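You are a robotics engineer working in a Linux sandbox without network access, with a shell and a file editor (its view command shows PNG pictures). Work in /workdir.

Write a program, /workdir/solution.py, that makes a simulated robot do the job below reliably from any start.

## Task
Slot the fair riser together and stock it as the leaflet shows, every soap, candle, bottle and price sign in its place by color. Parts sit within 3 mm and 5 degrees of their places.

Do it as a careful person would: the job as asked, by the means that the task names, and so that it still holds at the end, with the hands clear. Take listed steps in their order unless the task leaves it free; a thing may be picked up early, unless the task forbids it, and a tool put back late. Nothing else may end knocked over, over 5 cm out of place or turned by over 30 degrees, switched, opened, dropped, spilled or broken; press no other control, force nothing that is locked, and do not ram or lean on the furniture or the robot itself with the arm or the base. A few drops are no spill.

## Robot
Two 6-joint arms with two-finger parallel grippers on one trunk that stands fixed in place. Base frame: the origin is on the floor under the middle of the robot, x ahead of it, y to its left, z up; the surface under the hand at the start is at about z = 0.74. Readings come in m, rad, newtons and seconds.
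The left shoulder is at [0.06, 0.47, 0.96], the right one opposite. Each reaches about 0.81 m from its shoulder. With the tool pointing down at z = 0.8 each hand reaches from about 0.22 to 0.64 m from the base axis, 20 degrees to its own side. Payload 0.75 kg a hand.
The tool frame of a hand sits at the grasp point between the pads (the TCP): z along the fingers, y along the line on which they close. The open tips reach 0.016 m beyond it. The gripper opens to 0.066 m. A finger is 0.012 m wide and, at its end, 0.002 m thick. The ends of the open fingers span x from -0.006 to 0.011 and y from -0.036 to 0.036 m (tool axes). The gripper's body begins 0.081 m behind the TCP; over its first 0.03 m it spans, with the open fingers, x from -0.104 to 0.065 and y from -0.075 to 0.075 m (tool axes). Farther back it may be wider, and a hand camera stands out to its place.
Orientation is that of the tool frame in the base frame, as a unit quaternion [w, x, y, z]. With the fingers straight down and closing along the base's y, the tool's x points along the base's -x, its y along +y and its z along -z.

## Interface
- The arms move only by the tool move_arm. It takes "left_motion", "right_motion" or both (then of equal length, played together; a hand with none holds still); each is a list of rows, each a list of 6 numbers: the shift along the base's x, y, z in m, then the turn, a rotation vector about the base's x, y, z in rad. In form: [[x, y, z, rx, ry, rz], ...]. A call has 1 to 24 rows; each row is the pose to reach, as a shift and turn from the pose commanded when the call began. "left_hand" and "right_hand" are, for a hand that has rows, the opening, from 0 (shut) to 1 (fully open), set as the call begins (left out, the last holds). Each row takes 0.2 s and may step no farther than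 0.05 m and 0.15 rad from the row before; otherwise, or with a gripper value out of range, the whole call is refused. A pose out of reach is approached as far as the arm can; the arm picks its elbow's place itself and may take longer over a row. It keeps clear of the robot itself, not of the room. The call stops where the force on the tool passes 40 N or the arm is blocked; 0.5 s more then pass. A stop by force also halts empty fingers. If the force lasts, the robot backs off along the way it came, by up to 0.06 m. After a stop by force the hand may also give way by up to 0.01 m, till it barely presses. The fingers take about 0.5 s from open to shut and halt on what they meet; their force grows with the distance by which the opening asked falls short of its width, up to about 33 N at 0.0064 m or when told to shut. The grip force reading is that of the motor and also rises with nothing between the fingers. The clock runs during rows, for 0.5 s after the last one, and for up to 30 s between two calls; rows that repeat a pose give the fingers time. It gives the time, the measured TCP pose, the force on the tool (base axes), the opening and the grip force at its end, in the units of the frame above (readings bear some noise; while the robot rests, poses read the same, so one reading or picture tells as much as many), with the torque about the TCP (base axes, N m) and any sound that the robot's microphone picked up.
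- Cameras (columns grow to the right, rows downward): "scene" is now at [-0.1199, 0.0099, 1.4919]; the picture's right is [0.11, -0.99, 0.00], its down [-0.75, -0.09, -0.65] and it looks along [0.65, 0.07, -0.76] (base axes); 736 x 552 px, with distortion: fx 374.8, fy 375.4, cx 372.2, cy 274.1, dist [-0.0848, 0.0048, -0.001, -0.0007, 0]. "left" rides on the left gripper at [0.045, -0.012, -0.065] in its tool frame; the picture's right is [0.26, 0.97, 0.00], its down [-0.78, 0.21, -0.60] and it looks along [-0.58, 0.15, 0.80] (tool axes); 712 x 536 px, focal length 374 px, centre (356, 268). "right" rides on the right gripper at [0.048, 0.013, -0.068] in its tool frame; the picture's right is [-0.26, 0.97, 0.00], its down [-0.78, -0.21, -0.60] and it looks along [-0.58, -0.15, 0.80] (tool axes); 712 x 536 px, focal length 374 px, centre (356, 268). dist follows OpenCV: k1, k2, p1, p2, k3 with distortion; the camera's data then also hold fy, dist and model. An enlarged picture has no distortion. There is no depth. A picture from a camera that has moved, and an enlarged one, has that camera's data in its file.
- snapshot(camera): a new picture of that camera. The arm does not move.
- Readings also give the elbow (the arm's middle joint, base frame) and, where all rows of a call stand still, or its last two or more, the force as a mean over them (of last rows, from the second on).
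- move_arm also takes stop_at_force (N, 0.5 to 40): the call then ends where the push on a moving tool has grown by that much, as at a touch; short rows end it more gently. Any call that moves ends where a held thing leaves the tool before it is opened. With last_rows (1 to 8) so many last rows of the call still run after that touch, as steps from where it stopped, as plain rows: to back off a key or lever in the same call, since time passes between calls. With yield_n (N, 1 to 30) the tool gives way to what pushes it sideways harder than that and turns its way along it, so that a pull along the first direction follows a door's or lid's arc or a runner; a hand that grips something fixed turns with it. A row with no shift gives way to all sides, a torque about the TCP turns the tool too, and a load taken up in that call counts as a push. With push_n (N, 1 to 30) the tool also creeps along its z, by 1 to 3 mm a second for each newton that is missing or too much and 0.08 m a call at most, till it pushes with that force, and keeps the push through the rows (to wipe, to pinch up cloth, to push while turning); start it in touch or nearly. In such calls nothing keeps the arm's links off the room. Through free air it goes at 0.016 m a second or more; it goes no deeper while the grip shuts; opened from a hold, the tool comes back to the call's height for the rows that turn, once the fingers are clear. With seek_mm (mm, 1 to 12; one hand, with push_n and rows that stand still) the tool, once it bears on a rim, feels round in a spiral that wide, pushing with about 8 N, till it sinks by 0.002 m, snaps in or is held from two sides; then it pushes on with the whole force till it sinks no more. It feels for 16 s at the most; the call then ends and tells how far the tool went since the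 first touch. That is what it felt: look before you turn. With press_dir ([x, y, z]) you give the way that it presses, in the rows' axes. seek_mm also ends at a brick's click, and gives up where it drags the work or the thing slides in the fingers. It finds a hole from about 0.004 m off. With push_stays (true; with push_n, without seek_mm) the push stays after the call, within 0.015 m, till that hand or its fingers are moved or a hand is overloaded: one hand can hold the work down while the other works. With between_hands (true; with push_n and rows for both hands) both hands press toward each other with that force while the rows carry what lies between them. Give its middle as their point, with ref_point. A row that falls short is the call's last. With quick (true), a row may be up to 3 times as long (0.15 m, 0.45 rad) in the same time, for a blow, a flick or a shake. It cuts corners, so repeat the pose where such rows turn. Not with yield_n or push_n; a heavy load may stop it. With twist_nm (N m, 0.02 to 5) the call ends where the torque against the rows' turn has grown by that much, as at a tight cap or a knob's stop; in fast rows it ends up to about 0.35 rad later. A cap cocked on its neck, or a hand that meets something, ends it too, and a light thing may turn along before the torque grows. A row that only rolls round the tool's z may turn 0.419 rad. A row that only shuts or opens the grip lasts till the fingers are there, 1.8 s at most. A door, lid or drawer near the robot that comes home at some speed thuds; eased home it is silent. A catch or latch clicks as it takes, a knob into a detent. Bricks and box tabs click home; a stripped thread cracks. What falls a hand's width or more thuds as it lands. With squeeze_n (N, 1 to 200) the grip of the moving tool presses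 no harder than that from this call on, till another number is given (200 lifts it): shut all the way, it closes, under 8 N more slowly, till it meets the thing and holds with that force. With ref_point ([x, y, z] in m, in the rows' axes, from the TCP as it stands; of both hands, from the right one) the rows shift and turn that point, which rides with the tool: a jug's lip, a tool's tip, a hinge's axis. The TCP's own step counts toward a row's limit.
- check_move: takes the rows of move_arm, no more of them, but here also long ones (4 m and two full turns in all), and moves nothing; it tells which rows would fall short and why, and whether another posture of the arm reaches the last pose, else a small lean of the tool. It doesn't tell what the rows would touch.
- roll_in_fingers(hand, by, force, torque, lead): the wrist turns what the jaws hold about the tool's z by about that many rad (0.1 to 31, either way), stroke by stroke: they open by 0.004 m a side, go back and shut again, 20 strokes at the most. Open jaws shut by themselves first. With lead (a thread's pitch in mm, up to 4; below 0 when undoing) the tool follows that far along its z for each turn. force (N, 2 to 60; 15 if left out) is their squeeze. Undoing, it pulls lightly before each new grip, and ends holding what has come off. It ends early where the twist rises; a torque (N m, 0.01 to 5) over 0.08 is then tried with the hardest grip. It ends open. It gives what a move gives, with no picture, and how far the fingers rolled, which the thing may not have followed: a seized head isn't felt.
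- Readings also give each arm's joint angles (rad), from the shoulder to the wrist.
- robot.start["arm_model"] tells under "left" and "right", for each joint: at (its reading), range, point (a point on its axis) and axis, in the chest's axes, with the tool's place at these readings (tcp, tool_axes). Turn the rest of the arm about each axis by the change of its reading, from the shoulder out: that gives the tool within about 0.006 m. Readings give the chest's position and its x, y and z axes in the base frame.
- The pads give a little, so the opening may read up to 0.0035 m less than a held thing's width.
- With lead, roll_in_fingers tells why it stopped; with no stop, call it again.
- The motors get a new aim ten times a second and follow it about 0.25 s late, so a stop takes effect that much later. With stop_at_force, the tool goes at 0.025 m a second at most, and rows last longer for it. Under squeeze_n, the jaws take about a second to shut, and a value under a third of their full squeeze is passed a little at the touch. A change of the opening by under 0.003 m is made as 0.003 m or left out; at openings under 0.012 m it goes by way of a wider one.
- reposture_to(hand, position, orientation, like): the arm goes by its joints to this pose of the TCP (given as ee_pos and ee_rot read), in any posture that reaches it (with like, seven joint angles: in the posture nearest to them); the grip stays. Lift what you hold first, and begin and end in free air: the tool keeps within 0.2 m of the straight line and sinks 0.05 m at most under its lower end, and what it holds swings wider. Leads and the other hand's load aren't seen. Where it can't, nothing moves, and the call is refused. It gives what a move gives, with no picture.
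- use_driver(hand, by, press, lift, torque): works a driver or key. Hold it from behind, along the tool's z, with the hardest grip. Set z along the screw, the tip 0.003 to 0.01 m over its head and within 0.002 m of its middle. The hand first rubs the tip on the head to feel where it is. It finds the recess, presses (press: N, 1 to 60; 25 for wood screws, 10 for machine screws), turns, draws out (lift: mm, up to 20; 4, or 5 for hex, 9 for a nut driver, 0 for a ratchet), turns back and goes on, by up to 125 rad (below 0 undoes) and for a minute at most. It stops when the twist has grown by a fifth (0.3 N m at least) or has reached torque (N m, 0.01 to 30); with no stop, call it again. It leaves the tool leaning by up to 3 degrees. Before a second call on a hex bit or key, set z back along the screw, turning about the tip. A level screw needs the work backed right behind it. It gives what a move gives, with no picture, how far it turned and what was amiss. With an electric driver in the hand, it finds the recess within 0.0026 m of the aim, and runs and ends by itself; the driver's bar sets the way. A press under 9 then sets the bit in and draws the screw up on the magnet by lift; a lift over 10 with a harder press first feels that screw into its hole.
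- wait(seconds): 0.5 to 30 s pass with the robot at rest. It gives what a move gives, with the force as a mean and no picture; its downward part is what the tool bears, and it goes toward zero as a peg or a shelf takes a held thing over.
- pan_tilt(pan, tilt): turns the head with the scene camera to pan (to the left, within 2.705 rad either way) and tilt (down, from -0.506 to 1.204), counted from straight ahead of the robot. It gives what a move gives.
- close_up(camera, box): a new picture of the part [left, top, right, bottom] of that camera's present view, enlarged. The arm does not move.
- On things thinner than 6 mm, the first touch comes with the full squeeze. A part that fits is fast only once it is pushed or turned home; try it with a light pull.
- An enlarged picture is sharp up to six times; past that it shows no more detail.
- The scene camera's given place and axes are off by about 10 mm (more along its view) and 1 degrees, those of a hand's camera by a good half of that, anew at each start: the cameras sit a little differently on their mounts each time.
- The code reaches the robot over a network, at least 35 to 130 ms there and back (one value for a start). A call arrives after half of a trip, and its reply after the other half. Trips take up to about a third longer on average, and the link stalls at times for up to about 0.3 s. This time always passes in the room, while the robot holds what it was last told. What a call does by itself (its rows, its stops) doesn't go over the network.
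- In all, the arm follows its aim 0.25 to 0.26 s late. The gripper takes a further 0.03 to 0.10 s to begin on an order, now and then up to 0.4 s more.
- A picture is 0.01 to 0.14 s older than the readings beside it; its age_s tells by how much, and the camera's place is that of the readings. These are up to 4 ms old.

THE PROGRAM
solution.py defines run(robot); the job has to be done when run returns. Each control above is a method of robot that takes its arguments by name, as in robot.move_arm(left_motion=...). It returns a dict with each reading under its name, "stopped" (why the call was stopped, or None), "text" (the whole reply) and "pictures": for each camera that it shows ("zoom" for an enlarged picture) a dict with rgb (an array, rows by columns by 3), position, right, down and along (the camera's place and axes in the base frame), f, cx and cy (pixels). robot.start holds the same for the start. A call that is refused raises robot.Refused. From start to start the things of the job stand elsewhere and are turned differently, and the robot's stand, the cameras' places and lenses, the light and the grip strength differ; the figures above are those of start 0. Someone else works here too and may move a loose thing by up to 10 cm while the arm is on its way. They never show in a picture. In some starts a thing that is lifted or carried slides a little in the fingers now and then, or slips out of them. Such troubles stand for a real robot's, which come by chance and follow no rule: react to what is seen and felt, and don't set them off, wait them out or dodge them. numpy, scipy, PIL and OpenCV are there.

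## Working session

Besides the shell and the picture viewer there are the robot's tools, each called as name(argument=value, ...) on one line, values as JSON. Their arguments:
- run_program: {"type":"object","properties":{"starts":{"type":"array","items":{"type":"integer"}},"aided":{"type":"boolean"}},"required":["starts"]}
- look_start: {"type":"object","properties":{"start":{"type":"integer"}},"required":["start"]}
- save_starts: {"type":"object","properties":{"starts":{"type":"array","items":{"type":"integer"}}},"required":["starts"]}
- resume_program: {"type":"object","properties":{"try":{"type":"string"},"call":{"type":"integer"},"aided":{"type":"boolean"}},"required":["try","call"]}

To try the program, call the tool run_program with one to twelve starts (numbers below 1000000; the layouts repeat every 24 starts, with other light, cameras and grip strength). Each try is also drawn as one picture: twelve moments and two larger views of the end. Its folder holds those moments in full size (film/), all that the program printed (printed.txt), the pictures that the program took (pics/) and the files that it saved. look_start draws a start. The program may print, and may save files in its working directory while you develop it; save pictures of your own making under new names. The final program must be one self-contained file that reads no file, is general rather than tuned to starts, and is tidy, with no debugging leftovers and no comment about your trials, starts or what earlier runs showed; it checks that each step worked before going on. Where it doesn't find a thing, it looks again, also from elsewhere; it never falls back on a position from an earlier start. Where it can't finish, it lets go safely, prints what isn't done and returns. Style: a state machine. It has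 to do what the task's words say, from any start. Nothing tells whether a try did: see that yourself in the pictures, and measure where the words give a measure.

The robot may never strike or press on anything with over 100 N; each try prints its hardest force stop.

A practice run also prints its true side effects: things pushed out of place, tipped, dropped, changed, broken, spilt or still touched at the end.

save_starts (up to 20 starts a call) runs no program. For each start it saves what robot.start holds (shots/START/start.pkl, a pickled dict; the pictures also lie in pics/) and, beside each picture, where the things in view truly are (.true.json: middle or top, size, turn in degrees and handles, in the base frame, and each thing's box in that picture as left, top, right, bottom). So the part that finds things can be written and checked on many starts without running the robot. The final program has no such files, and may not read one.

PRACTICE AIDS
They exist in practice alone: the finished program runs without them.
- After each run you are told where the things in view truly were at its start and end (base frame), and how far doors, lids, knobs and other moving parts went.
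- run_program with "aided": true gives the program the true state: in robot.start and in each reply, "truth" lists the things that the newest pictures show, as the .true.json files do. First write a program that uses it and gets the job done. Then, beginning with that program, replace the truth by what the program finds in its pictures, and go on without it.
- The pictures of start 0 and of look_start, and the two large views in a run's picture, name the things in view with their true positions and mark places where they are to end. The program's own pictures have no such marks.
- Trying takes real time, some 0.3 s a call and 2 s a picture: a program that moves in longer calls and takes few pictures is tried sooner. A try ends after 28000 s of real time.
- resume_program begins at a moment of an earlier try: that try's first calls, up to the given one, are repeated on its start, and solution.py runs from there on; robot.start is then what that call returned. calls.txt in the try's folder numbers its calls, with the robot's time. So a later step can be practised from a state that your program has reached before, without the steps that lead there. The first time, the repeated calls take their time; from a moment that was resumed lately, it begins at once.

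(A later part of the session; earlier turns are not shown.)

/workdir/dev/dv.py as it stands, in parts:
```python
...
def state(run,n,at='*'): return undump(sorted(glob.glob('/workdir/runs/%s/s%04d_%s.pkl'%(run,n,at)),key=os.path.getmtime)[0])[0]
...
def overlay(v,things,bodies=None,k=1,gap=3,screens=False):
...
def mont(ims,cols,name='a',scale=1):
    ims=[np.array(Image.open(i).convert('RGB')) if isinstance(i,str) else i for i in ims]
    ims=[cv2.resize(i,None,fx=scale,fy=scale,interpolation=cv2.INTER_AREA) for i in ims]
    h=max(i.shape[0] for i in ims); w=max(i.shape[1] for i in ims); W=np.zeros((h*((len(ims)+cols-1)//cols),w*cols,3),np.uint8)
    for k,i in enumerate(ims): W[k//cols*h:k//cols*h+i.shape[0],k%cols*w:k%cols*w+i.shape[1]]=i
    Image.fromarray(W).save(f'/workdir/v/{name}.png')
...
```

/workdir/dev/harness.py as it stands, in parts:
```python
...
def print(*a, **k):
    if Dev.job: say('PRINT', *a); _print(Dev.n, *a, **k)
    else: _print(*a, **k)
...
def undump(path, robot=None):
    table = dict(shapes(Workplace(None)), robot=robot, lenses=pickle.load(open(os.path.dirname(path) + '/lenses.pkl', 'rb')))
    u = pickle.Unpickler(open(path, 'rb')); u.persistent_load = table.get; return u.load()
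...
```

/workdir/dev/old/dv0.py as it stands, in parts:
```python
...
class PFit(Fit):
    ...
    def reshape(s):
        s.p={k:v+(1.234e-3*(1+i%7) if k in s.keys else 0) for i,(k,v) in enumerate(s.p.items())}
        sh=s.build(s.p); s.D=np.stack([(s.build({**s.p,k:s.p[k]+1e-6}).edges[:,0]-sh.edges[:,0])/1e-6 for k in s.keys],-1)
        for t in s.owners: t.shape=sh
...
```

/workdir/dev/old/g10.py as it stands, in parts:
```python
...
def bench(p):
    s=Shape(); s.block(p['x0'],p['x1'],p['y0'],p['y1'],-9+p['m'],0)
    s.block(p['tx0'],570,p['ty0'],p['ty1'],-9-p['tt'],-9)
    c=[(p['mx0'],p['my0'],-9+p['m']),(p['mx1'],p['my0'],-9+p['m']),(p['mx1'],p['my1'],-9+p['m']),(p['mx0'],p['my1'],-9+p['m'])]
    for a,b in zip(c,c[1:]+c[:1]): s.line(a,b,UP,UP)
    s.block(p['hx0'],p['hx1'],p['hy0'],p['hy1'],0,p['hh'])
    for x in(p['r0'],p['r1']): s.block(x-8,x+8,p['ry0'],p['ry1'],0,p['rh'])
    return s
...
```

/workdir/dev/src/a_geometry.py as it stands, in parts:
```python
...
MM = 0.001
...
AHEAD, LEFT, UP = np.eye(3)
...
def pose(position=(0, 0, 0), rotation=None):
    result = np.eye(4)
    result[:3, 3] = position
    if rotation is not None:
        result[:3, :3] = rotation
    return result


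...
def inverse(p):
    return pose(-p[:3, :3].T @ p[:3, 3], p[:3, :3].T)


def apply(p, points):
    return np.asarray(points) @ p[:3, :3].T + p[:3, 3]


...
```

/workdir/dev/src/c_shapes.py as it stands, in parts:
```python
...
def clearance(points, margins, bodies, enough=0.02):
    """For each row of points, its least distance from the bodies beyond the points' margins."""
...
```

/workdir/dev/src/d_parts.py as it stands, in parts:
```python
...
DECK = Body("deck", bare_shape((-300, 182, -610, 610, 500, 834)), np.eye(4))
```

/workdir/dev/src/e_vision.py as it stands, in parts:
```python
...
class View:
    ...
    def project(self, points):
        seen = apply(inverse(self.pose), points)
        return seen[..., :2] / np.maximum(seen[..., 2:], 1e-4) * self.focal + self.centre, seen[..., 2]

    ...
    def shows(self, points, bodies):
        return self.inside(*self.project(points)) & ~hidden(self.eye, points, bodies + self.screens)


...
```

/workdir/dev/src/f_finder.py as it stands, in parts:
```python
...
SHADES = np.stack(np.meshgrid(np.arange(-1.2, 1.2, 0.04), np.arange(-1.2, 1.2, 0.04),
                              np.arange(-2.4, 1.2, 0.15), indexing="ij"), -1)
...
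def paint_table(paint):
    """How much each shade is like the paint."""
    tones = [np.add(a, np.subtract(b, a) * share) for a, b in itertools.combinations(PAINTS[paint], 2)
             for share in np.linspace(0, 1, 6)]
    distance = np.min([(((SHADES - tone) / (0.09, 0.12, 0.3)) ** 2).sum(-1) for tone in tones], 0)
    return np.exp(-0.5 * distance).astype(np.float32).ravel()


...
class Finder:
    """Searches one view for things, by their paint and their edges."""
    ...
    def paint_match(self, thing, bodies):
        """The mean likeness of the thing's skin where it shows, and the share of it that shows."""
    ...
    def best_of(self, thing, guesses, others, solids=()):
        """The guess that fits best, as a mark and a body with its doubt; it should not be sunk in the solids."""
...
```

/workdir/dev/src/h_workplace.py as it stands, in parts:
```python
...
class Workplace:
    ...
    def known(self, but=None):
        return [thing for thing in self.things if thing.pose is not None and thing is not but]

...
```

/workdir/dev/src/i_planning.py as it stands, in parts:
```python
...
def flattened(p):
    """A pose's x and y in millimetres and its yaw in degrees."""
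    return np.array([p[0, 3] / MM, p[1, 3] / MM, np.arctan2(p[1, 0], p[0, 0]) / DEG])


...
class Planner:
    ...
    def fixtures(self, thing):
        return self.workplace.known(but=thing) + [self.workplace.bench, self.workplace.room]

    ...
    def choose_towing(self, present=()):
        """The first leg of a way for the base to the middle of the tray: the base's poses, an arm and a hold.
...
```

run_program(starts=[7,22])

```text
start 7: the program ran to its end; ended at 571 s after 340 calls; force stops 5, the hardest at 44 N; side effects: riser shelf3 is still touched; picture: runs/030_start7/film.png
truly, at the start (base frame, m): riser base middle [0.515, 0.184, 0.756], turned 90.0 degrees; stepped side middle [0.468, -0.064, 0.861], turned 0.0 degrees; stepped side middle [0.468, -0.101, 0.861], turned 0.0 degrees; front rail middle [0.465, 0.006, 0.762], turned 0.0 degrees; header sign middle [0.465, -0.028, 0.777], turned 0.0 degrees; soap shelf middle [0.465, 0.494, 0.755], turned 0.0 degrees; pink guest soap middle [0.325, 0.111, 0.77], turned -90.0 degrees; green guest soap middle [0.298, 0.272, 0.77], turned 121.0 degrees; purple guest soap middle [0.325, 0.196, 0.77], turned -90.0 degrees; pink price sign middle [0.349, -0.159, 0.771], turned -90.0 degrees; candle shelf middle [0.518, 0.667, 0.753], turned -44.0 degrees; yellow travel candle middle [0.571, -0.302, 0.757], turned 102.0 degrees; red travel candle middle [0.61, -0.23, 0.766], turned -177.0 degrees; teal travel candle middle [0.416, -0.3, 0.757], turned 128.0 degrees; yellow price sign middle [0.313, -0.159, 0.771], turned -90.0 degrees; bottle shelf middle [0.465, 0.406, 0.755], turned 0.0 degrees
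truly, at the end (base frame, m): riser base middle [0.404, 0.231, 0.756], turned -143.0 degrees; stepped side middle [0.468, -0.064, 0.861], turned 0.0 degrees; stepped side middle [0.468, -0.101, 0.861], turned 0.0 degrees; front rail middle [0.465, 0.006, 0.762], turned 0.0 degrees; header sign middle [0.465, -0.028, 0.777], turned 0.0 degrees; soap shelf middle [0.467, 0.492, 0.755], turned 0.0 degrees; pink guest soap middle [0.506, 0.571, 0.77], turned -40.0 degrees; green guest soap middle [0.427, 0.59, 0.77], turned 180.0 degrees; purple guest soap middle [0.33, 0.588, 0.77], turned 0.0 degrees; pink price sign middle [0.349, -0.159, 0.771], turned -90.0 degrees; candle shelf middle [0.518, 0.668, 0.753], turned -44.0 degrees; yellow travel candle middle [0.571, -0.302, 0.757], turned 102.0 degrees; red travel candle middle [0.61, -0.23, 0.766], turned -177.0 degrees; teal travel candle middle [0.416, -0.3, 0.757], turned 128.0 degrees; yellow price sign middle [0.313, -0.159, 0.771], turned -90.0 degrees; bottle shelf middle [0.423, 0.507, 0.767], turned 0.0 degrees
169 locate: the base is not found
182 approach: the base is not where it was
305 plan: no way to take the base
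323 set_down: the left arm stopped: stopped in row 11 (left hand): the force on the tool passed its limit at 41 N (the readings are from after the stop); the commanded pose is now the measured one
327 set_down: the left arm stopped: stopped in row 11 (left hand): the force on the tool passed its limit at 44 N (the readings are from after the stop); the commanded pose is now the measured one
332 set_down: the left arm stopped: stopped in row 11 (left hand): the force on the tool passed its limit at 40 N (the readings are from after the stop); the commanded pose is now the measured one
336 set_down: the left arm stopped: stopped in row 10 (left hand): the force on the tool passed its limit at 43 N (the readings are from after the stop); the commanded pose is now the measured one
340 set_down: the left arm stopped: stopped in row 11 (left hand): the force on the tool passed its limit at 40 N (the readings are from after the stop); the commanded pose is now the measured one
340 Not done: base, left side, right side, soap shelf, candle shelf, bottle shelf, header, rail, blue bottle, white bottle, orange bottle, yellow candle, red candle, teal candle, pink soap, green soap, purple soap, blue sign, yellow sign, pink sign
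seated 0

start 22: the program ran to its end; ended at 309 s after 188 calls; force stops 0; side effects: none; picture: runs/030_start22/film.png
truly, at the start (base frame, m): riser base middle [0.582, 0.135, 0.756], turned -174.0 degrees; stepped side middle [0.418, -0.114, 0.861], turned 0.0 degrees; stepped side middle [0.418, -0.151, 0.861], turned 0.0 degrees; front rail middle [0.415, -0.044, 0.762], turned 0.0 degrees; header sign middle [0.415, -0.078, 0.777], turned 0.0 degrees; soap shelf middle [0.415, 0.444, 0.755], turned 0.0 degrees; pink guest soap middle [0.31, 0.075, 0.77], turned 108.0 degrees; green guest soap middle [0.271, 0.285, 0.77], turned -86.0 degrees; purple guest soap middle [0.28, 0.168, 0.77], turned 173.0 degrees; pink price sign middle [0.299, -0.209, 0.771], turned -90.0 degrees; candle shelf middle [0.383, 0.592, 0.754], turned -2.0 degrees; yellow travel candle middle [0.421, -0.312, 0.762], turned -174.0 degrees; red travel candle middle [0.558, -0.336, 0.757], turned -162.0 degrees; teal travel candle middle [0.335, -0.273, 0.766], turned 88.0 degrees; yellow price sign middle [0.263, -0.209, 0.771], turned -90.0 degrees; bottle shelf middle [0.415, 0.356, 0.755], turned 0.0 degrees
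truly, at the end (base frame, m): riser base middle [0.379, 0.201, 0.756], turned -137.0 degrees; stepped side middle [0.418, -0.114, 0.861], turned 0.0 degrees; stepped side middle [0.418, -0.151, 0.861], turned 0.0 degrees; front rail middle [0.415, -0.044, 0.762], turned 0.0 degrees; header sign middle [0.415, -0.078, 0.777], turned 0.0 degrees; soap shelf middle [0.415, 0.444, 0.755], turned 0.0 degrees; pink guest soap middle [0.499, 0.516, 0.77], turned -179.0 degrees; green guest soap middle [0.259, 0.52, 0.77], turned 1.0 degrees; purple guest soap middle [0.39, 0.521, 0.77], turned -179.0 degrees; pink price sign middle [0.299, -0.209, 0.771], turned -90.0 degrees; candle shelf middle [0.383, 0.592, 0.754], turned -2.0 degrees; yellow travel candle middle [0.421, -0.312, 0.762], turned -173.0 degrees; red travel candle middle [0.558, -0.336, 0.757], turned -162.0 degrees; teal travel candle middle [0.335, -0.273, 0.766], turned 88.0 degrees; yellow price sign middle [0.263, -0.209, 0.771], turned -90.0 degrees; bottle shelf middle [0.415, 0.445, 0.767], turned 0.0 degrees
160 plan: no way to take the base
166 plan: no way to take the base
172 plan: no way to take the base
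178 plan: no way to take the base
184 plan: no way to take the base
188 Not done: base, left side, right side, soap shelf, candle shelf, bottle shelf, header, rail, blue bottle, white bottle, orange bottle, yellow candle, red candle, teal candle, pink soap, green soap, purple soap, blue sign, yellow sign, pink sign
seated 0
```

```bash
cd /workdir/dev; grep -E "base \(|PRINT|^\[.*\] (PLAN|APPROACH|LOCATE|REVIEW)|seek" ../runs/030_start7/log.txt | awk -F'[][]' '$2+0>=130' | cut -c1-150 | head -90
```

```text
[ 133   222] LOCATE base left  cpu 32
[ 136   227]   seek ba 0.13
[ 138   230]   seek ba 0.08 MOVED 44
[ 140   232]   seek ba 0.15
[ 150   248]   seek ba 0.18 MOVED 407
[ 154   255]   seek ba 0.13 MOVED 15
[ 161   270]   seek ba 0.00 GONE
[ 163   272]   seek ba 0.10
[ 169   284] PRINT locate: the base is not found
[ 169   284] REVIEW base left  cpu 40
[ 173   288]   seek ba 0.64 MOVED 568
[ 173   288] LOCATE base left  cpu 41
[ 175   292]   seek ba 0.40
[ 175   292] PLAN base left  cpu 42
[ 175   292] APPROACH base left at [  0. 148.  14.] z [ 0.  0. -1.] y [0. 1. 0.] cpu 44
[ 182   308] PRINT approach: the base is not where it was
[ 182   308] REVIEW base left  cpu 46
[ 186   312]   seek ba 0.66
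[ 186   312] LOCATE base left  cpu 47
[ 189   318]   seek ba 0.07
[ 191   321]   seek ba 0.16 MOVED 88
[ 193   324]   seek ba 0.28 MOVED 89
[ 193   324] PLAN base left  cpu 49
[ 193   324] APPROACH base left at [   0. -148.   14.] z [ 0.  0. -1.] y [0. 1. 0.] cpu 50
[ 201   339]    base (-43.5 39.9 0.0 |-0.2 0.1 -121.0) slip (0.2 0.0 -0.5 |0.2 0.1 -0.0) T [-0.21, -0.32, 0.03]
[ 203   345]    base (-55.6 6.8 -0.1 |-0.0 0.0 -106.9) slip (1.3 -0.3 0.1 |0.1 0.7 5.8) T [-0.14, 0.07, -0.31]
[ 205   351]    base (-58.4 -28.5 -0.2 |-0.1 0.0 -92.9) slip (1.7 -0.4 -0.4 |-0.2 0.7 5.3) T [0.0, 0.04, -0.45]
[ 207   354]    base (-67.5 -25.0 -0.2 |-0.0 0.0 -92.9) slip (1.1 -0.9 -0.1 |0.4 -0.0 0.5) T [0.18, 0.33, 0.05]
[ 209   358]    base (-56.9 -36.7 -0.2 |-0.1 0.0 -88.2) slip (1.2 -0.7 -0.4 |-0.3 0.8 2.0) T [0.0, -0.17, -0.55]
[ 212   364] REVIEW base left  cpu 56
[ 216   368]   seek ba 0.83
[ 216   368] LOCATE base left  cpu 57
[ 219   373]   seek ba 0.59
[ 219   373] PLAN base left  cpu 57
[ 219   373] APPROACH base left at [-52. 148.  14.] z [ 0.  0. -1.] y [0. 1. 0.] cpu 59
[ 227   387]    base (-56.7 -35.7 0.2 |-0.3 0.0 -88.3) slip (0.1 0.9 0.9 |0.1 -0.2 -0.1) T [0.11, 0.48, 0.07]
[ 229   393]    base (-81.7 -7.7 -0.0 |-0.0 0.0 -74.4) slip (-1.0 0.3 0.7 |0.1 -0.2 4.5) T [0.03, 0.26, -0.39]
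[ 231   397]    base (-93.5 11.3 -0.0 |-0.0 0.0 -64.0) slip (-1.0 0.3 0.9 |0.4 -0.4 3.0) T [0.14, 0.32, -0.4]
[ 233   401]    base (-91.0 24.3 -0.0 |-0.0 0.0 -58.5) slip (-1.6 0.5 0.8 |-0.0 -0.4 1.0) T [-0.14, 0.06, -0.28]
[ 235   404]    base (-97.0 33.4 -0.0 |-0.0 0.0 -53.4) slip (-1.4 0.7 0.8 |0.4 -0.3 1.3) T [-0.05, 0.36, -0.32]
[ 238   410] REVIEW base left  cpu 61
[ 242   413] LOCATE base left  cpu 62
[ 245   418]   seek ba 0.55
[ 245   418] PLAN base left  cpu 63
[ 245   418] APPROACH bottle shelf left at [ 0.  0. 15.] z [ 0.  0. -1.] y [-1.  0.  0.] cpu 63
[ 258   442] REVIEW bottle shelf left  cpu 64
[ 262   446] LOCATE base left  cpu 65
[ 265   451]   seek ba 0.59
[ 265   451] PLAN base left  cpu 65
[ 265   451] APPROACH bottle shelf left at [ 0.  0. 15.] z [ 0.  0. -1.] y [-1.  0.  0.] cpu 66
[ 278   475] REVIEW bottle shelf left  cpu 66
[ 282   478] LOCATE base left  cpu 67
[ 285   484]   seek ba 0.50
[ 285   484] PLAN base left  cpu 68
[ 285   484] APPROACH soap shelf left at [-15.   0.  10.] z [ 0.  0. -1.] y [0. 1. 0.] cpu 68
[ 299   507] REVIEW soap shelf left  cpu 68
[ 303   510]   seek sosh 0.00 GONE
[ 303   510] LOCATE base left  cpu 70
[ 305   514]   seek ba 0.60
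[ 305   514] PLAN base left  cpu 70
[ 305   514] PRINT plan: no way to take the base
[ 305   514] REVIEW base left  cpu 70
[ 309   516]   seek sosh 0.00 GONE
[ 309   516] LOCATE base left  cpu 71
[ 311   520]   seek ba 0.59
[ 311   520] PLAN base left  cpu 72
[ 311   520] APPROACH bottle shelf left at [ 0.  0. 15.] z [ 0.  0. -1.] y [-1.  0.  0.] cpu 72
[ 323   542] PRINT set_down: the left arm stopped: stopped in row 11 (left hand): the force on the tool passed its limit at 41 N (the readings are fro
[ 327   548] PRINT set_down: the left arm stopped: stopped in row 11 (left hand): the force on the tool passed its limit at 44 N (the readings are fro
[ 332   556] PRINT set_down: the left arm stopped: stopped in row 11 (left hand): the force on the tool passed its limit at 40 N (the readings are fro
[ 336   564] PRINT set_down: the left arm stopped: stopped in row 10 (left hand): the force on the tool passed its limit at 43 N (the readings are fro
[ 340   571] PRINT set_down: the left arm stopped: stopped in row 11 (left hand): the force on the tool passed its limit at 40 N (the readings are fro
[ 340   571] PRINT Not done: base, left side, right side, soap shelf, candle shelf, bottle shelf, header, rail, blue bottle, white bottle, orange bott
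```

```bash
cd /workdir/dev; grep -E "base \(|PRINT|^\[.*\] (APPROACH|LOCATE)" ../runs/030_start22/log.txt | awk -F'[][]' '$2+0>=100' | cut -c1-150 | head -60
```

```text
[ 103   174] LOCATE base left  cpu 23
[ 106   180] APPROACH base left at [   0. -148.   14.] z [ 0.  0. -1.] y [0. 1. 0.] cpu 25
[ 114   193]    base (132.4 -7.9 -0.2 |-0.1 -0.0 -83.9) slip (-0.6 0.5 -1.2 |0.0 0.1 0.2) T [0.07, 0.26, 0.04]
[ 116   197]    base (101.3 -7.0 -0.1 |-0.0 0.0 -83.5) slip (-1.4 -0.4 -1.0 |0.4 -0.0 0.1) T [0.23, 0.17, -0.14]
[ 118   201]    base (71.1 -5.9 -0.1 |-0.0 0.0 -82.7) slip (-1.5 -0.2 -1.0 |0.4 -0.1 -0.0) T [0.14, 0.26, -0.02]
[ 120   205]    base (41.0 -5.8 0.0 |0.0 -0.0 -82.0) slip (-1.3 -0.4 -0.8 |0.3 0.2 0.0) T [0.17, 0.26, -0.11]
[ 122   208]    base (10.9 -6.5 0.0 |0.0 -0.0 -81.3) slip (-1.7 -0.1 -0.6 |0.4 -0.2 -0.1) T [0.12, 0.04, -0.01]
[ 124   211]    base (4.5 -6.3 0.0 |0.0 -0.0 -81.4) slip (-1.6 -0.4 -0.4 |0.4 -0.2 0.0) T [0.26, 0.19, -0.14]
[ 126   214]    base (-1.7 -5.8 0.0 |0.0 -0.0 -81.4) slip (-1.4 -0.4 -0.4 |0.3 -0.2 0.1) T [0.31, 0.27, -0.11]
[ 133   224] LOCATE base left  cpu 32
[ 136   229] APPROACH base left at [-52. 148.  14.] z [ 0.  0. -1.] y [ 0. -1.  0.] cpu 33
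[ 144   244]    base (-2.4 -5.6 -0.0 |-0.1 -0.0 -81.4) slip (0.2 0.4 -2.0 |-0.0 0.0 -0.1) T [-0.04, -0.32, -0.05]
[ 146   250]    base (-30.8 22.2 -0.1 |0.0 -0.0 -67.6) slip (0.0 -0.1 -1.9 |-0.2 0.3 4.7) T [0.13, 0.18, -0.4]
[ 148   256]    base (-64.0 42.9 -0.0 |-0.0 0.0 -53.0) slip (0.0 0.1 -1.3 |0.1 0.3 4.5) T [0.07, 0.25, -0.37]
[ 150   259]    base (-71.4 54.0 -0.1 |0.0 0.0 -47.6) slip (-0.2 0.5 -1.0 |-0.2 0.3 1.6) T [0.13, 0.19, -0.41]
[ 157   269] LOCATE base left  cpu 36
[ 160   274] PRINT plan: no way to take the base
[ 164   278] LOCATE base left  cpu 39
[ 166   282] PRINT plan: no way to take the base
[ 170   286] LOCATE base left  cpu 41
[ 172   290] PRINT plan: no way to take the base
[ 176   294] LOCATE base left  cpu 43
[ 178   298] PRINT plan: no way to take the base
[ 182   301] LOCATE base left  cpu 45
[ 184   305] PRINT plan: no way to take the base
[ 188   309] PRINT Not done: base, left side, right side, soap shelf, candle shelf, bottle shelf, header, rail, blue bottle, white bottle, orange bott
```

```bash
cd /workdir/dev; cat dv.py | head -60; ls /workdir | head -30; ls ../runs/030_start7 | grep -E "^(s0160|s0305|s0245|k013|o013|f013)" ; ls ../runs/030_start22 | grep -E "^s016"
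```

```text
import os
os.environ.setdefault('OPENBLAS_NUM_THREADS','1')
import sys,glob,pickle,json,time
from PIL import Image
__name__='sol'; CFG={}
for f in sorted(glob.glob('/workdir/dev/src/*.py'))+(['/workdir/dev/harness.py']): exec(compile(open(f).read().split('@wrap(Rig')[0],f,'exec'))
sys.modules['sol']=types.ModuleType('sol'); sys.modules['sol'].__dict__.update(globals())
campose=camera_pose
def load(run): return pickle.load(open(f'/workdir/runs/{run}/log.pkl','rb'))
def state(run,n,at='*'): return undump(sorted(glob.glob('/workdir/runs/%s/s%04d_%s.pkl'%(run,n,at)),key=os.path.getmtime)[0])[0]
def fitcase(run,n):
    w,views,loose,a,k=undump('/workdir/runs/%s/f%04d.pkl'%(run,n))
    for v in views: v.rgb=cv2.imdecode(v.rgb,1)
    return w,views,loose,a,k
def overlay(v,things,bodies=None,k=1,gap=3,screens=False):
    im=cv2.resize(v.rgb,None,fx=k,fy=k,interpolation=cv2.INTER_CUBIC)
    for t in things:
        i=visible_edges(v,t,things if bodies is None else bodies,gap)
        for u,kd in zip((v.project(apply(t.pose,t.shape.edges[i,0]))[0]+0.5)*k-0.5,t.shape.edge_kind[i]): cv2.circle(im,(int(round(u[0])),int(round(u[1]))),0 if k<2 else 1,(255,0,255) if kd!=INNER else (0,0,255),-1)
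    for b in v.screens if screens else ():
        for s in b.shape.solids:
            u,z=v.project(apply(b.pose,s.corners))
            if z.min()>0.005: cv2.polylines(im,[cv2.convexHull((u*k).astype(np.int32))],True,(0,255,0),1)
    return im
def mont(ims,cols,name='a',scale=1):
    ims=[np.array(Image.open(i).convert('RGB')) if isinstance(i,str) else i for i in ims]
    ims=[cv2.resize(i,None,fx=scale,fy=scale,interpolation=cv2.INTER_AREA) for i in ims]
    h=max(i.shape[0] for i in ims); w=max(i.shape[1] for i in ims); W=np.zeros((h*((len(ims)+cols-1)//cols),w*cols,3),np.uint8)
    for k,i in enumerate(ims): W[k//cols*h:k//cols*h+i.shape[0],k%cols*w:k%cols*w+i.shape[1]]=i
    Image.fromarray(W).save(f'/workdir/v/{name}.png')
def truth(st):
    th={}
    for t in json.load(open(f'/workdir/shots/{st%24}/pics/000_scene.true.json'))['things']: th.setdefault(t['name'],[]).append(t)
    return th
def dstitch(pics,f=900,size=(1560,640),aim=(0.47,0.13,0.77)):
    eye=np.array(pics[0]['position']); z=unit(np.array(aim)-eye); T=frame(eye,z,np.cross(z,-LEFT))
    K=np.array([[f,0,size[0]/2-.5],[0,f,size[1]/2-.5],[0,0,1]]); out=np.zeros((size[1],size[0],3),np.uint8)
    for p in pics:
        Kp=np.array([[p['f'],0,p['cx']-.5],[0,p['f'],p['cy']-.5],[0,0,1]]); H=Kp@campose(p)[:3,:3].T@T[:3,:3]@np.linalg.inv(K)
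        cv2.warpPerspective(p['rgb'],H,size,out,cv2.INTER_LINEAR|cv2.WARP_INVERSE_MAP,cv2.BORDER_TRANSPARENT)
    return View(dict(rgb=out,f=f,cx=size[0]/2,cy=size[1]/2),T)
SURV=[1,2,5,6,7,9,12,14,17,19,22,23]
def pano(st):
    _,p=load(f'012_start{st}'); return dstitch([p['t%d'%i] for i in range(4)]),p
dev
pics
runs
shots
solution.py
start0
v
f0133.pkl
f0136.pkl
f0138.pkl
k0133.pkl
k0136.pkl
k0138.pkl
o0133_obs.jpg
o0133_seek.jpg
o0136_obs.jpg
o0136_seek.jpg
o0138_obs.jpg
o0138_seek.jpg
s0245_approach.pkl
s0245_plan.pkl
s0305_plan.pkl
s0305_recover.pkl
s0305_review.pkl
s0160_plan.pkl
s0160_recover.pkl
s0160_review.pkl
s0164_choose.pkl
s0164_locate.pkl
s0166_plan.pkl
s0166_recover.pkl
s0166_review.pkl
```

```bash
cd /workdir/dev; cat src/f_finder.py
```

```text
# ---------------------------------------------------------------- finding things

# Each paint in light and in shade, as log(red/green), log(blue/green) and log(brightness),
# counted from the colour of the tray.
PAINTS = {
    "blue": ((-0.47, 0.78, -0.15), (-0.28, 0.62, -0.95), (-0.2, 0.49, -0.65)), "pink": ((0.12, 0.45, 0.35), (0.24, 0.33, -0.55)),
    "green": ((-0.36, 0.03, 0.15), (-0.54, -0.14, -0.4), (-0.26, -0.06, -0.6)),
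    "purple": ((0, 0.67, 0.25), (0.09, 0.8, -0.3), (0.05, 0.5, -0.55)),
    "red": ((0.8, 0.33, -0.45), (0.8, -0.2, -1.35)), "coral": ((0.55, 0.25, -0.1), (0.47, 0.02, -0.85)),
    "teal": ((-0.78, 0.38, -0.1), (-0.26, 0.08, -0.75)), "yellow": ((-0.04, -0.52, 0.1), (0.08, -0.75, -0.7)),
    "orange": ((0.33, -0.28, -0.05), (0.48, -0.45, -0.65), (0.26, -0.29, -0.5)),
    "white": ((-0.17, 0.34, 0.5), (-0.08, 0.15, -0.3)),
    "tin": ((-0.2, 0.37, 0.35), (-0.12, 0.3, -0.3)), "sage": ((-0.3, 0.22, 0.15), (-0.28, 0.16, -0.3), (-0.15, 0.05, -1.15)),
    "slate": ((-0.28, 0.36, -0.8), (-0.08, 0.2, -1.6)), "cherry": ((0.17, -0.14, 0), (0.21, -0.18, -0.4)),
    "slot": ((0.12, 0.02, -0.85), (0.2, -0.15, -0.9), (0.4, -0.57, -1.7)),
    "walnut": ((0.04, 0.2, -0.8), (0.18, -0.1, -1.15)), "mat": ((-0.6, 0.16, -0.35), (-0.55, 0.1, -0.6)),
}
SHADES = np.stack(np.meshgrid(np.arange(-1.2, 1.2, 0.04), np.arange(-1.2, 1.2, 0.04),
                              np.arange(-2.4, 1.2, 0.15), indexing="ij"), -1)
RESTS = np.array([np.eye(3), about(0, np.pi / 2), about(0, -np.pi / 2),
                  about(1, np.pi / 2), about(1, -np.pi / 2), about(0, np.pi)])
SEATED_DOUBT = doubt(1.5, 1.5)


@cache
def paint_table(paint):
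    """How much each shade is like the paint."""
    tones = [np.add(a, np.subtract(b, a) * share) for a, b in itertools.combinations(PAINTS[paint], 2)
             for share in np.linspace(0, 1, 6)]
    distance = np.min([(((SHADES - tone) / (0.09, 0.12, 0.3)) ** 2).sum(-1) for tone in tones], 0)
    return np.exp(-0.5 * distance).astype(np.float32).ravel()


class Ground:
    """The height of the surface on which a thing would rest, all over the table."""

    CELL = 2 * MM

    def __init__(self, bench, things):
        self.map = np.full((700, 900), -1, np.float32)
        tops = [apply(bench.pose, solid.corners) for solid in bench.shape.solids[:2]]
        tops += [thing.box for thing in things if thing.shape.bears_things]
        for top in sorted(tops, key=lambda points: points[:, 2].max()):
            outline = cv2.convexHull(self.cells(top)[:, ::-1].astype(np.int32))
            cv2.fillConvexPoly(self.map, outline, float(np.sort(top[:, 2])[4:].mean()))

    def cells(self, points):
        return np.clip(np.rint((points[..., :2] + (0.1, 0.9)) / self.CELL).astype(int), 0, (699, 899))

    def height(self, points):
        cells = self.cells(points)
        return self.map[cells[..., 0], cells[..., 1]]

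    def resting_doubt(self, thing):
        """A thing that lies over an edge may lean; one on even ground doesn't."""
        heights = self.height(thing.box)
        if np.ptp(heights) < 3 * MM:
            return doubt((4, 4, 1.2), (0.6, 0.6, 4))
        lean = min(12, 0.4 / thing.shape.radius + 2)
        return doubt(5, (lean, lean, 4))


class Finder:
    """Searches one view for things, by their paint and their edges."""

    BLURS = (5, 2.5, 1.2)

    def __init__(self, view, bench, room, things):
        self.view, self.bench, self.room = view, bench, room
        self.random = np.random.default_rng(int(view.rgb[::16, ::16].sum()))
        tray = apply(bench.pose, self.random.uniform((-0.2, -0.43, 0.001), (0.13, 0.43, 0.001), (1500, 3)))
        tray = tray[view.shows(tray, things)]
        colours = (sample(view.smooth, view.project(tray)[0][None]) if len(tray) > 20 else view.smooth).reshape(-1, 3)
        bright = colours[np.argsort(colours[:, 1])[len(colours) * 55 // 100:len(colours) * 85 // 100]]
        tones = np.log(view.smooth * 1.08 / np.median(bright, 0).clip(20) + 0.02)
        features = (tones[..., 0] - tones[..., 1], tones[..., 2] - tones[..., 1], tones.mean(2))
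        origin, step = SHADES[0, 0, 0], SHADES[1, 1, 1] - SHADES[0, 0, 0]
        self.shades = np.ravel_multi_index([np.rint((f - o) / s).astype(int) for f, o, s in zip(features, origin, step)],
                                           SHADES.shape[:3], mode="clip")
        dx, dy = (cv2.Sobel(view.smooth, cv2.CV_32F, *order, scale=1 / 8) for order in ((1, 0), (0, 1)))
        grain = np.dstack([(dy * dy - dx * dx).sum(2), -2 * (dx * dy).sum(2)])
        grain /= (dx * dx + dy * dy).sum(2)[..., None] + 40
        self.grain = [cv2.GaussianBlur(grain, (0, 0), blur) * np.float32(np.sqrt(blur)) for blur in self.BLURS]

    def likeness(self, paint):
        return paint_table(paint)[self.shades]

    def covered(self, bodies):
        """Where the bodies fill the view."""
        mask = np.zeros(self.shades.shape, np.uint8)
        for body in bodies:
            for solid in body.shape.solids:
                pixels, depth = self.view.project(apply(body.pose, solid.corners))
                if depth.min() > 0.005:
                    cv2.fillConvexPoly(mask, cv2.convexHull(np.rint(pixels).astype(np.int32)), 1)
        return mask > 0

    def rate(self, shape, turns, places, level):
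        """How well the shape would match at each of many poses."""
        view = self.view
        turns, places = view.pose[:3, :3].T @ turns, apply(inverse(view.pose), places)
        eyes = -np.einsum("nji,nj->ni", turns, places)
        turns, places = turns.astype(np.float32), places.astype(np.float32)[..., None]

        def pixels(seen):
            return (seen[:, :2] / seen[:, 2:].clip(0.01) * view.focal).transpose(0, 2, 1) + view.centre

        painted = 0
        for paint, skin in self.skin.items():
            shown = eyes @ skin[:, 1].T > (skin[:, 0] * skin[:, 1]).sum(1)
            values = sample(self.maps[paint][level], pixels(turns @ skin[:, 0].T + places))
            painted += (values * shown).sum(1) / shown.sum(1).clip(2) / len(self.skin)
        edges = shape.edges[self.some_edges].astype(np.float32)
        seen, heading = turns @ edges[:, 0].T + places, turns @ edges[:, 1].T
        u, v = (heading[:, i] * seen[:, 2] - seen[:, i] * heading[:, 2] for i in (0, 1))
        grain = sample(self.grain[level], pixels(seen))
        lined = (grain[..., 0] * (u * u - v * v) + grain[..., 1] * 2 * u * v) / (u * u + v * v + 1e-9)
        shown = facing(shape, eyes, self.some_edges)
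        return painted * (0.4 + (lined * shown).sum(1) / shown.sum(1).clip(8))

    def prepare(self, shape, covered):
        self.skin = {paint: self.random.permutation(skin)[:48 // len(shape.skin)].astype(np.float32)
                     for paint, skin in shape.skin.items()}
        plain = np.where(covered, 0.25, 1).astype(np.float32)
        self.maps = {paint: [cv2.GaussianBlur(self.likeness(paint) * plain, (0, 0), blur * 0.6) for blur in self.BLURS]
                     for paint in shape.skin}
        bends = np.linalg.norm(np.cross(shape.edges[:, 2], shape.edges[:, 3]), axis=1)
        share = np.where(shape.edge_kind == OUTLINE, 0.3 * bends, 1) * np.sqrt(shape.edge_trust)
        self.some_edges = self.random.choice(len(share), 90, False, share / share.sum())

    def scatter(self, shape, ground, covered, count):
        """Poses that put a painted spot of the shape on a pixel of that colour."""
        pixels, spots = [], []
        for paint, skin in self.skin.items():
            weight = (self.maps[paint][-1] * ~covered)[::2, ::2].astype(float) ** 2
            weight = (weight / (0.03 + cv2.blur(weight, (41, 41))).clip(0.03)).ravel() + 1e-12
            chosen = self.random.choice(len(weight), count // len(self.skin), p=weight / weight.sum())
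            pixels.append(2 * np.array(np.unravel_index(chosen, covered[::2, ::2].shape)[::-1]).T)
            spots.append(self.random.choice(skin[:, 0], len(chosen)))
        rays, count = self.view.rays(np.vstack(pixels)), sum(map(len, spots))
        rests = RESTS[self.random.choice(6, count, p=shape.rests)]
        turns = about(2, self.random.uniform(0, 2 * np.pi, count)) @ rests
        arms = np.einsum("nij,nj->ni", turns, np.vstack(spots) - shape.centre)
        levels = np.where(self.random.random(count) < 0.75, TRAY_TOP - 0.004,
                          self.random.choice(np.unique(ground.map)[1:], count))
        rise = levels + arms[:, 2] - (turns[:, 2] @ (shape.box - shape.centre).T).min(1) - self.view.eye[2]
        return turns, self.view.eye + rays * (rise / np.minimum(rays[:, 2], -0.05))[:, None] - arms

    def breed(self, shape, ground, turns, centres):
        """Keeps the best poses and tries others near them, ever nearer; returns the best apart."""
        for level, step in ((0, 1), (0, 0.6), (1, 0.35), (1, 0.2), (2, 0.1), (2, 0)):
            centres[:, 2] = ground(centres) - (turns[:, 2] @ (shape.box - shape.centre).T).min(1)
            order = np.argsort(-self.rate(shape, turns, centres - turns @ shape.centre, level))[:600]
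            leaders, chosen = [], []
            while len(order) and len(leaders) < 6:
                parallel = abs((turns[order] * turns[order[0]]).sum(1))[:, [2] if shape.is_round else [0, 2]] > 0.7
                alike = (np.linalg.norm(centres[order] - centres[order[0]], axis=1) < 0.025) & parallel.all(1)
                leaders.append(order[0])
                chosen += list(order[alike][:24 // (1 + len(leaders) // 2)])
                order = order[~alike]
            if step:
                children = np.repeat(chosen, 14)
                noise = self.random.standard_normal((len(children), 3)) * step * (np.arange(len(children)) % 14 > 0)[:, None]
                turns = about(2, noise[:, 2] * 0.012 / shape.radius) @ turns[children]
                centres = centres[children] + noise * (7 * MM + 0.05 * shape.radius)
        return [pose(centres[i] - turns[i] @ shape.centre, turns[i]) for i in leaders]

    def paint_match(self, thing, bodies):
        """The mean likeness of the thing's skin where it shows, and the share of it that shows."""
        means, shares = [], []
        for paint, skin in thing.shape.skin.items():
            points, normals = apply(thing.pose, skin[:, 0]), skin[:, 1] @ thing.pose[:3, :3].T
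            area = ((self.view.eye - points) * normals).sum(1).clip(0)
            shown = (area > 0) & self.view.shows(points + MM * normals, bodies)
            shares.append(area[shown].sum() / max(area.sum(), 1e-6))
            if shown.any():
                columns, rows = np.rint(self.view.project(points[shown])[0]).astype(int).T
                means.append(np.average(paint_table(paint)[self.shades[rows, columns]], 0, area[shown]))
        return np.prod(means) ** (1 / len(means)) if means else 0, np.mean(shares)

    def painted(self, thing, bodies):
        likeness, share = self.paint_match(thing, bodies)
        return likeness * np.sqrt(share)

    def best_of(self, thing, guesses, others, solids=()):
        """The guess that fits best, as a mark and a body with its doubt; it should not be sunk in the solids."""
        ground, best = Ground(self.bench, others), (0, None)
        for guess, loosely in itertools.product(guesses, (False,) if thing.seated else (False, True)):
            trial = Body(thing.name, thing.shape, guess)
            if self.painted(trial, others) < max(0.1, best[0]):
                continue
            unknown = Unknown([trial], trial.centre, ground.resting_doubt(trial) if loosely else SEATED_DOUBT)
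            edges, support = Fit([self.view], [trial], others + [trial, self.bench], [unknown]).score()
            trial.doubt = unknown.covariance
            sunk = clearance(apply(trial.pose, trial.shape.probes)[None], 0, solids)[0] < -3.5 * MM
            mark = edges * self.painted(trial, others) * min(1, support / 20) * (0.5 if sunk else 1)
            best = max(best, (mark, trial), key=lambda result: result[0])
        return best

    def search(self, thing, others):
        """Looks for the thing all over the view."""
        ground = Ground(self.bench, others)
        upright = [other for other in others if not other.shape.bears_things]
        covered = self.covered(upright + self.view.screens + [self.room])
        self.prepare(thing.shape, covered)
        guesses = self.scatter(thing.shape, ground, covered, int(5000 + 50000 * thing.shape.radius))
        return self.best_of(thing, self.breed(thing.shape, ground.height, *guesses), others, others + [self.room])
```

```bash
cd /workdir/dev; python - <<'E'
from dv import *
mont(['/workdir/runs/030_start7/o0133_seek.jpg'],1,'b',0.6)
mont(['/workdir/runs/030_start7/o0136_seek.jpg','/workdir/runs/030_start7/o0303_seek.jpg'],2,'a',0.55)
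E
grep -n -A14 "^\[ 129" ../runs/030_start7/log.txt | cut -c1-170 | grep -v move | head -24
```

```text
157:[ 129   219] REVIEW base left  cpu 31
159-[ 133   222]   observe 0.1s q0.75 n1 S:0.83/1024 
160-[ 133   222] CHOOSE base left  cpu 32
161-[ 133   222] LOCATE base left  cpu 32
163-[ 136   227]   observe 0.1s q0.75 n1 l:0.84/123 left(0.3 -0.0 1.3 |-0.2 -0.0 -0.1)
164-[ 136   227]   seek ba 0.13
166-[ 138   230]   observe 0.1s q0.75 n1 l:0.83/209 
167-[ 138   230]   seek ba 0.08 MOVED 44
169-[ 140   232]   observe 0.1s q0.75 n1 l:0.81/211 left(-0.1 -0.1 0.2 |0.1 -0.1 -0.2)
170-[ 140   232]    letters FLIP
171-[ 140   232]   seek ba 0.15
```

View /workdir/v/a.png

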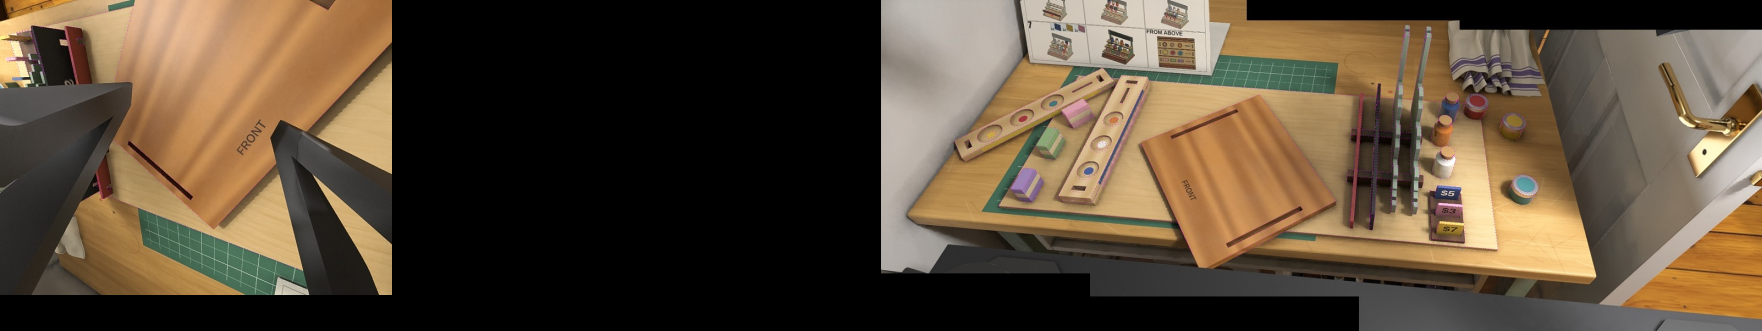

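```bash
cd /workdir/dev; cat > tmp.py <<'E'
from dv import *
import dv
def kcase(run,n):
    w,views,things,k=undump('/workdir/runs/%s/k%04d.pkl'%(run,n))
    for v in views: v.rgb=cv2.imdecode(v.rgb,1)
    return w,views[0],things,k
ims=[]
for n in (136,189,219):
    w,v,things,k=kcase('030_start7',n)
    f=Finder(v,w.bench,w.room,w.known()); b=w.base; o=w.known(but=b)
    print(n,flattened(inverse(w.bench.pose)@b.pose).round(),'pm',f.paint_match(b,o),f.best_of(b,[b.pose],o)[0])
    for paint,skin in b.shape.skin.items():
        points, normals = apply(b.pose, skin[:, 0]), skin[:, 1] @ b.pose[:3, :3].T
        shown=(((v.eye - points) * normals).sum(1)>0)&v.shows(points+MM*normals,o)
        if shown.any():
            c,r=np.rint(v.project(points[shown])[0]).astype(int).T
            print('  ',paint,shown.sum(),len(shown),np.percentile(SHADES.reshape(-1,3)[f.shades[r,c]],(15,50,85),axis=0).round(2).tolist(),paint_table(paint)[f.shades[r,c]].mean())
    ims.append(overlay(v,[b],w.known()+[w.bench]))
mont(ims,3,'a',0.6)
for run,n in (('030_start22',160),('030_start7',245)):
    job=state(run,n,'plan'); w=job.workplace; base=w.base
    bodies, probes = job.planner.fixtures(base), base.shape.probes
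    rim = probes[(probes[:, 2] > 13 * MM) & (abs(probes[:, :2]) > (0.125, 0.15)).any(1)] - 3 * MM * UP
    print(run,[(b.name,round(clearance(apply(base.pose, rim)[None],0,[b])[0]*1e3)) for b in bodies+[DECK] if clearance(apply(base.pose, rim)[None],0,[b])[0]<0.025])
    pops=[]; hp=heapq.heappop
    class H: heappush=heapq.heappush; heappop=staticmethod(lambda q: (pops.append(hp(q)),pops[-1])[1])
    dv.heapq=H; r=job.planner.choose_towing(); print(len(pops),r); dv.heapq=heapq
E
python tmp.py
```

```text
136 [ -92.   25. -121.] pm (np.float64(0.14161192196369757), np.float64(0.6812977099236641)) 0.1104201883545444
   cherry 113 300 [[0.08, -0.16, -0.3], [0.16, -0.08, -0.15], [0.2, 0.08, 0.15]] 0.623104
   slot 12 24 [[0.48, -0.96, -2.4], [0.52, -0.82, -2.25], [0.61, -0.75, -2.1]] 0.032183934
189 [ -42.   41. -121.] pm (np.float64(0.01540131161964717), np.float64(0.6843677291366361)) 0
   cherry 114 300 [[0.16, -0.2, -0.3], [0.16, -0.16, -0.15], [0.2, -0.08, -0.0]] 0.869241
   slot 12 24 [[0.56, -1.13, -2.4], [0.66, -0.88, -2.4], [0.73, -0.84, -2.25]] 0.0002728822
219 [-58. -35. -88.] pm (np.float64(0.7749285143210667), np.float64(0.6846373674364961)) 0.5966611154571351
   cherry 118 300 [[0.12, -0.16, -0.6], [0.18, -0.12, -0.3], [0.22, 0.0, -0.15]] 0.6948059
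   slot 12 24 [[0.31, -0.52, -1.65], [0.32, -0.44, -1.5], [0.36, -0.4, -1.45]] 0.867117
030_start22 [('left side', 20), ('right side', 20), ('soap shelf', 17), ('candle shelf', 20), ('bottle shelf', 16), ('header', 20), ('rail', 20), ('blue bottle', 20), ('white bottle', 20), ('orange bottle', 20), ('yellow candle', 20), ('red candle', 20), ('teal candle', 20), ('pink soap', 20), ('green soap', 20), ('purple soap', 20), ('blue sign', 20), ('yellow sign', 20), ('pink sign', 20), ('bench', 11), ('room', 20), ('deck', 9)]
24 None
030_start7 [('left side', 20), ('right side', 20), ('soap shelf', 20), ('candle shelf', 20), ('bottle shelf', 20), ('header', 20), ('rail', 20), ('blue bottle', 20), ('white bottle', 20), ('orange bottle', 20), ('yellow candle', 20), ('red candle', 20), ('teal candle', 20), ('pink soap', 20), ('green soap', 20), ('purple soap', 20), ('blue sign', 20), ('yellow sign', 20), ('pink sign', 20), ('bench', 11), ('room', 20), ('deck', 8)]
24 None
```

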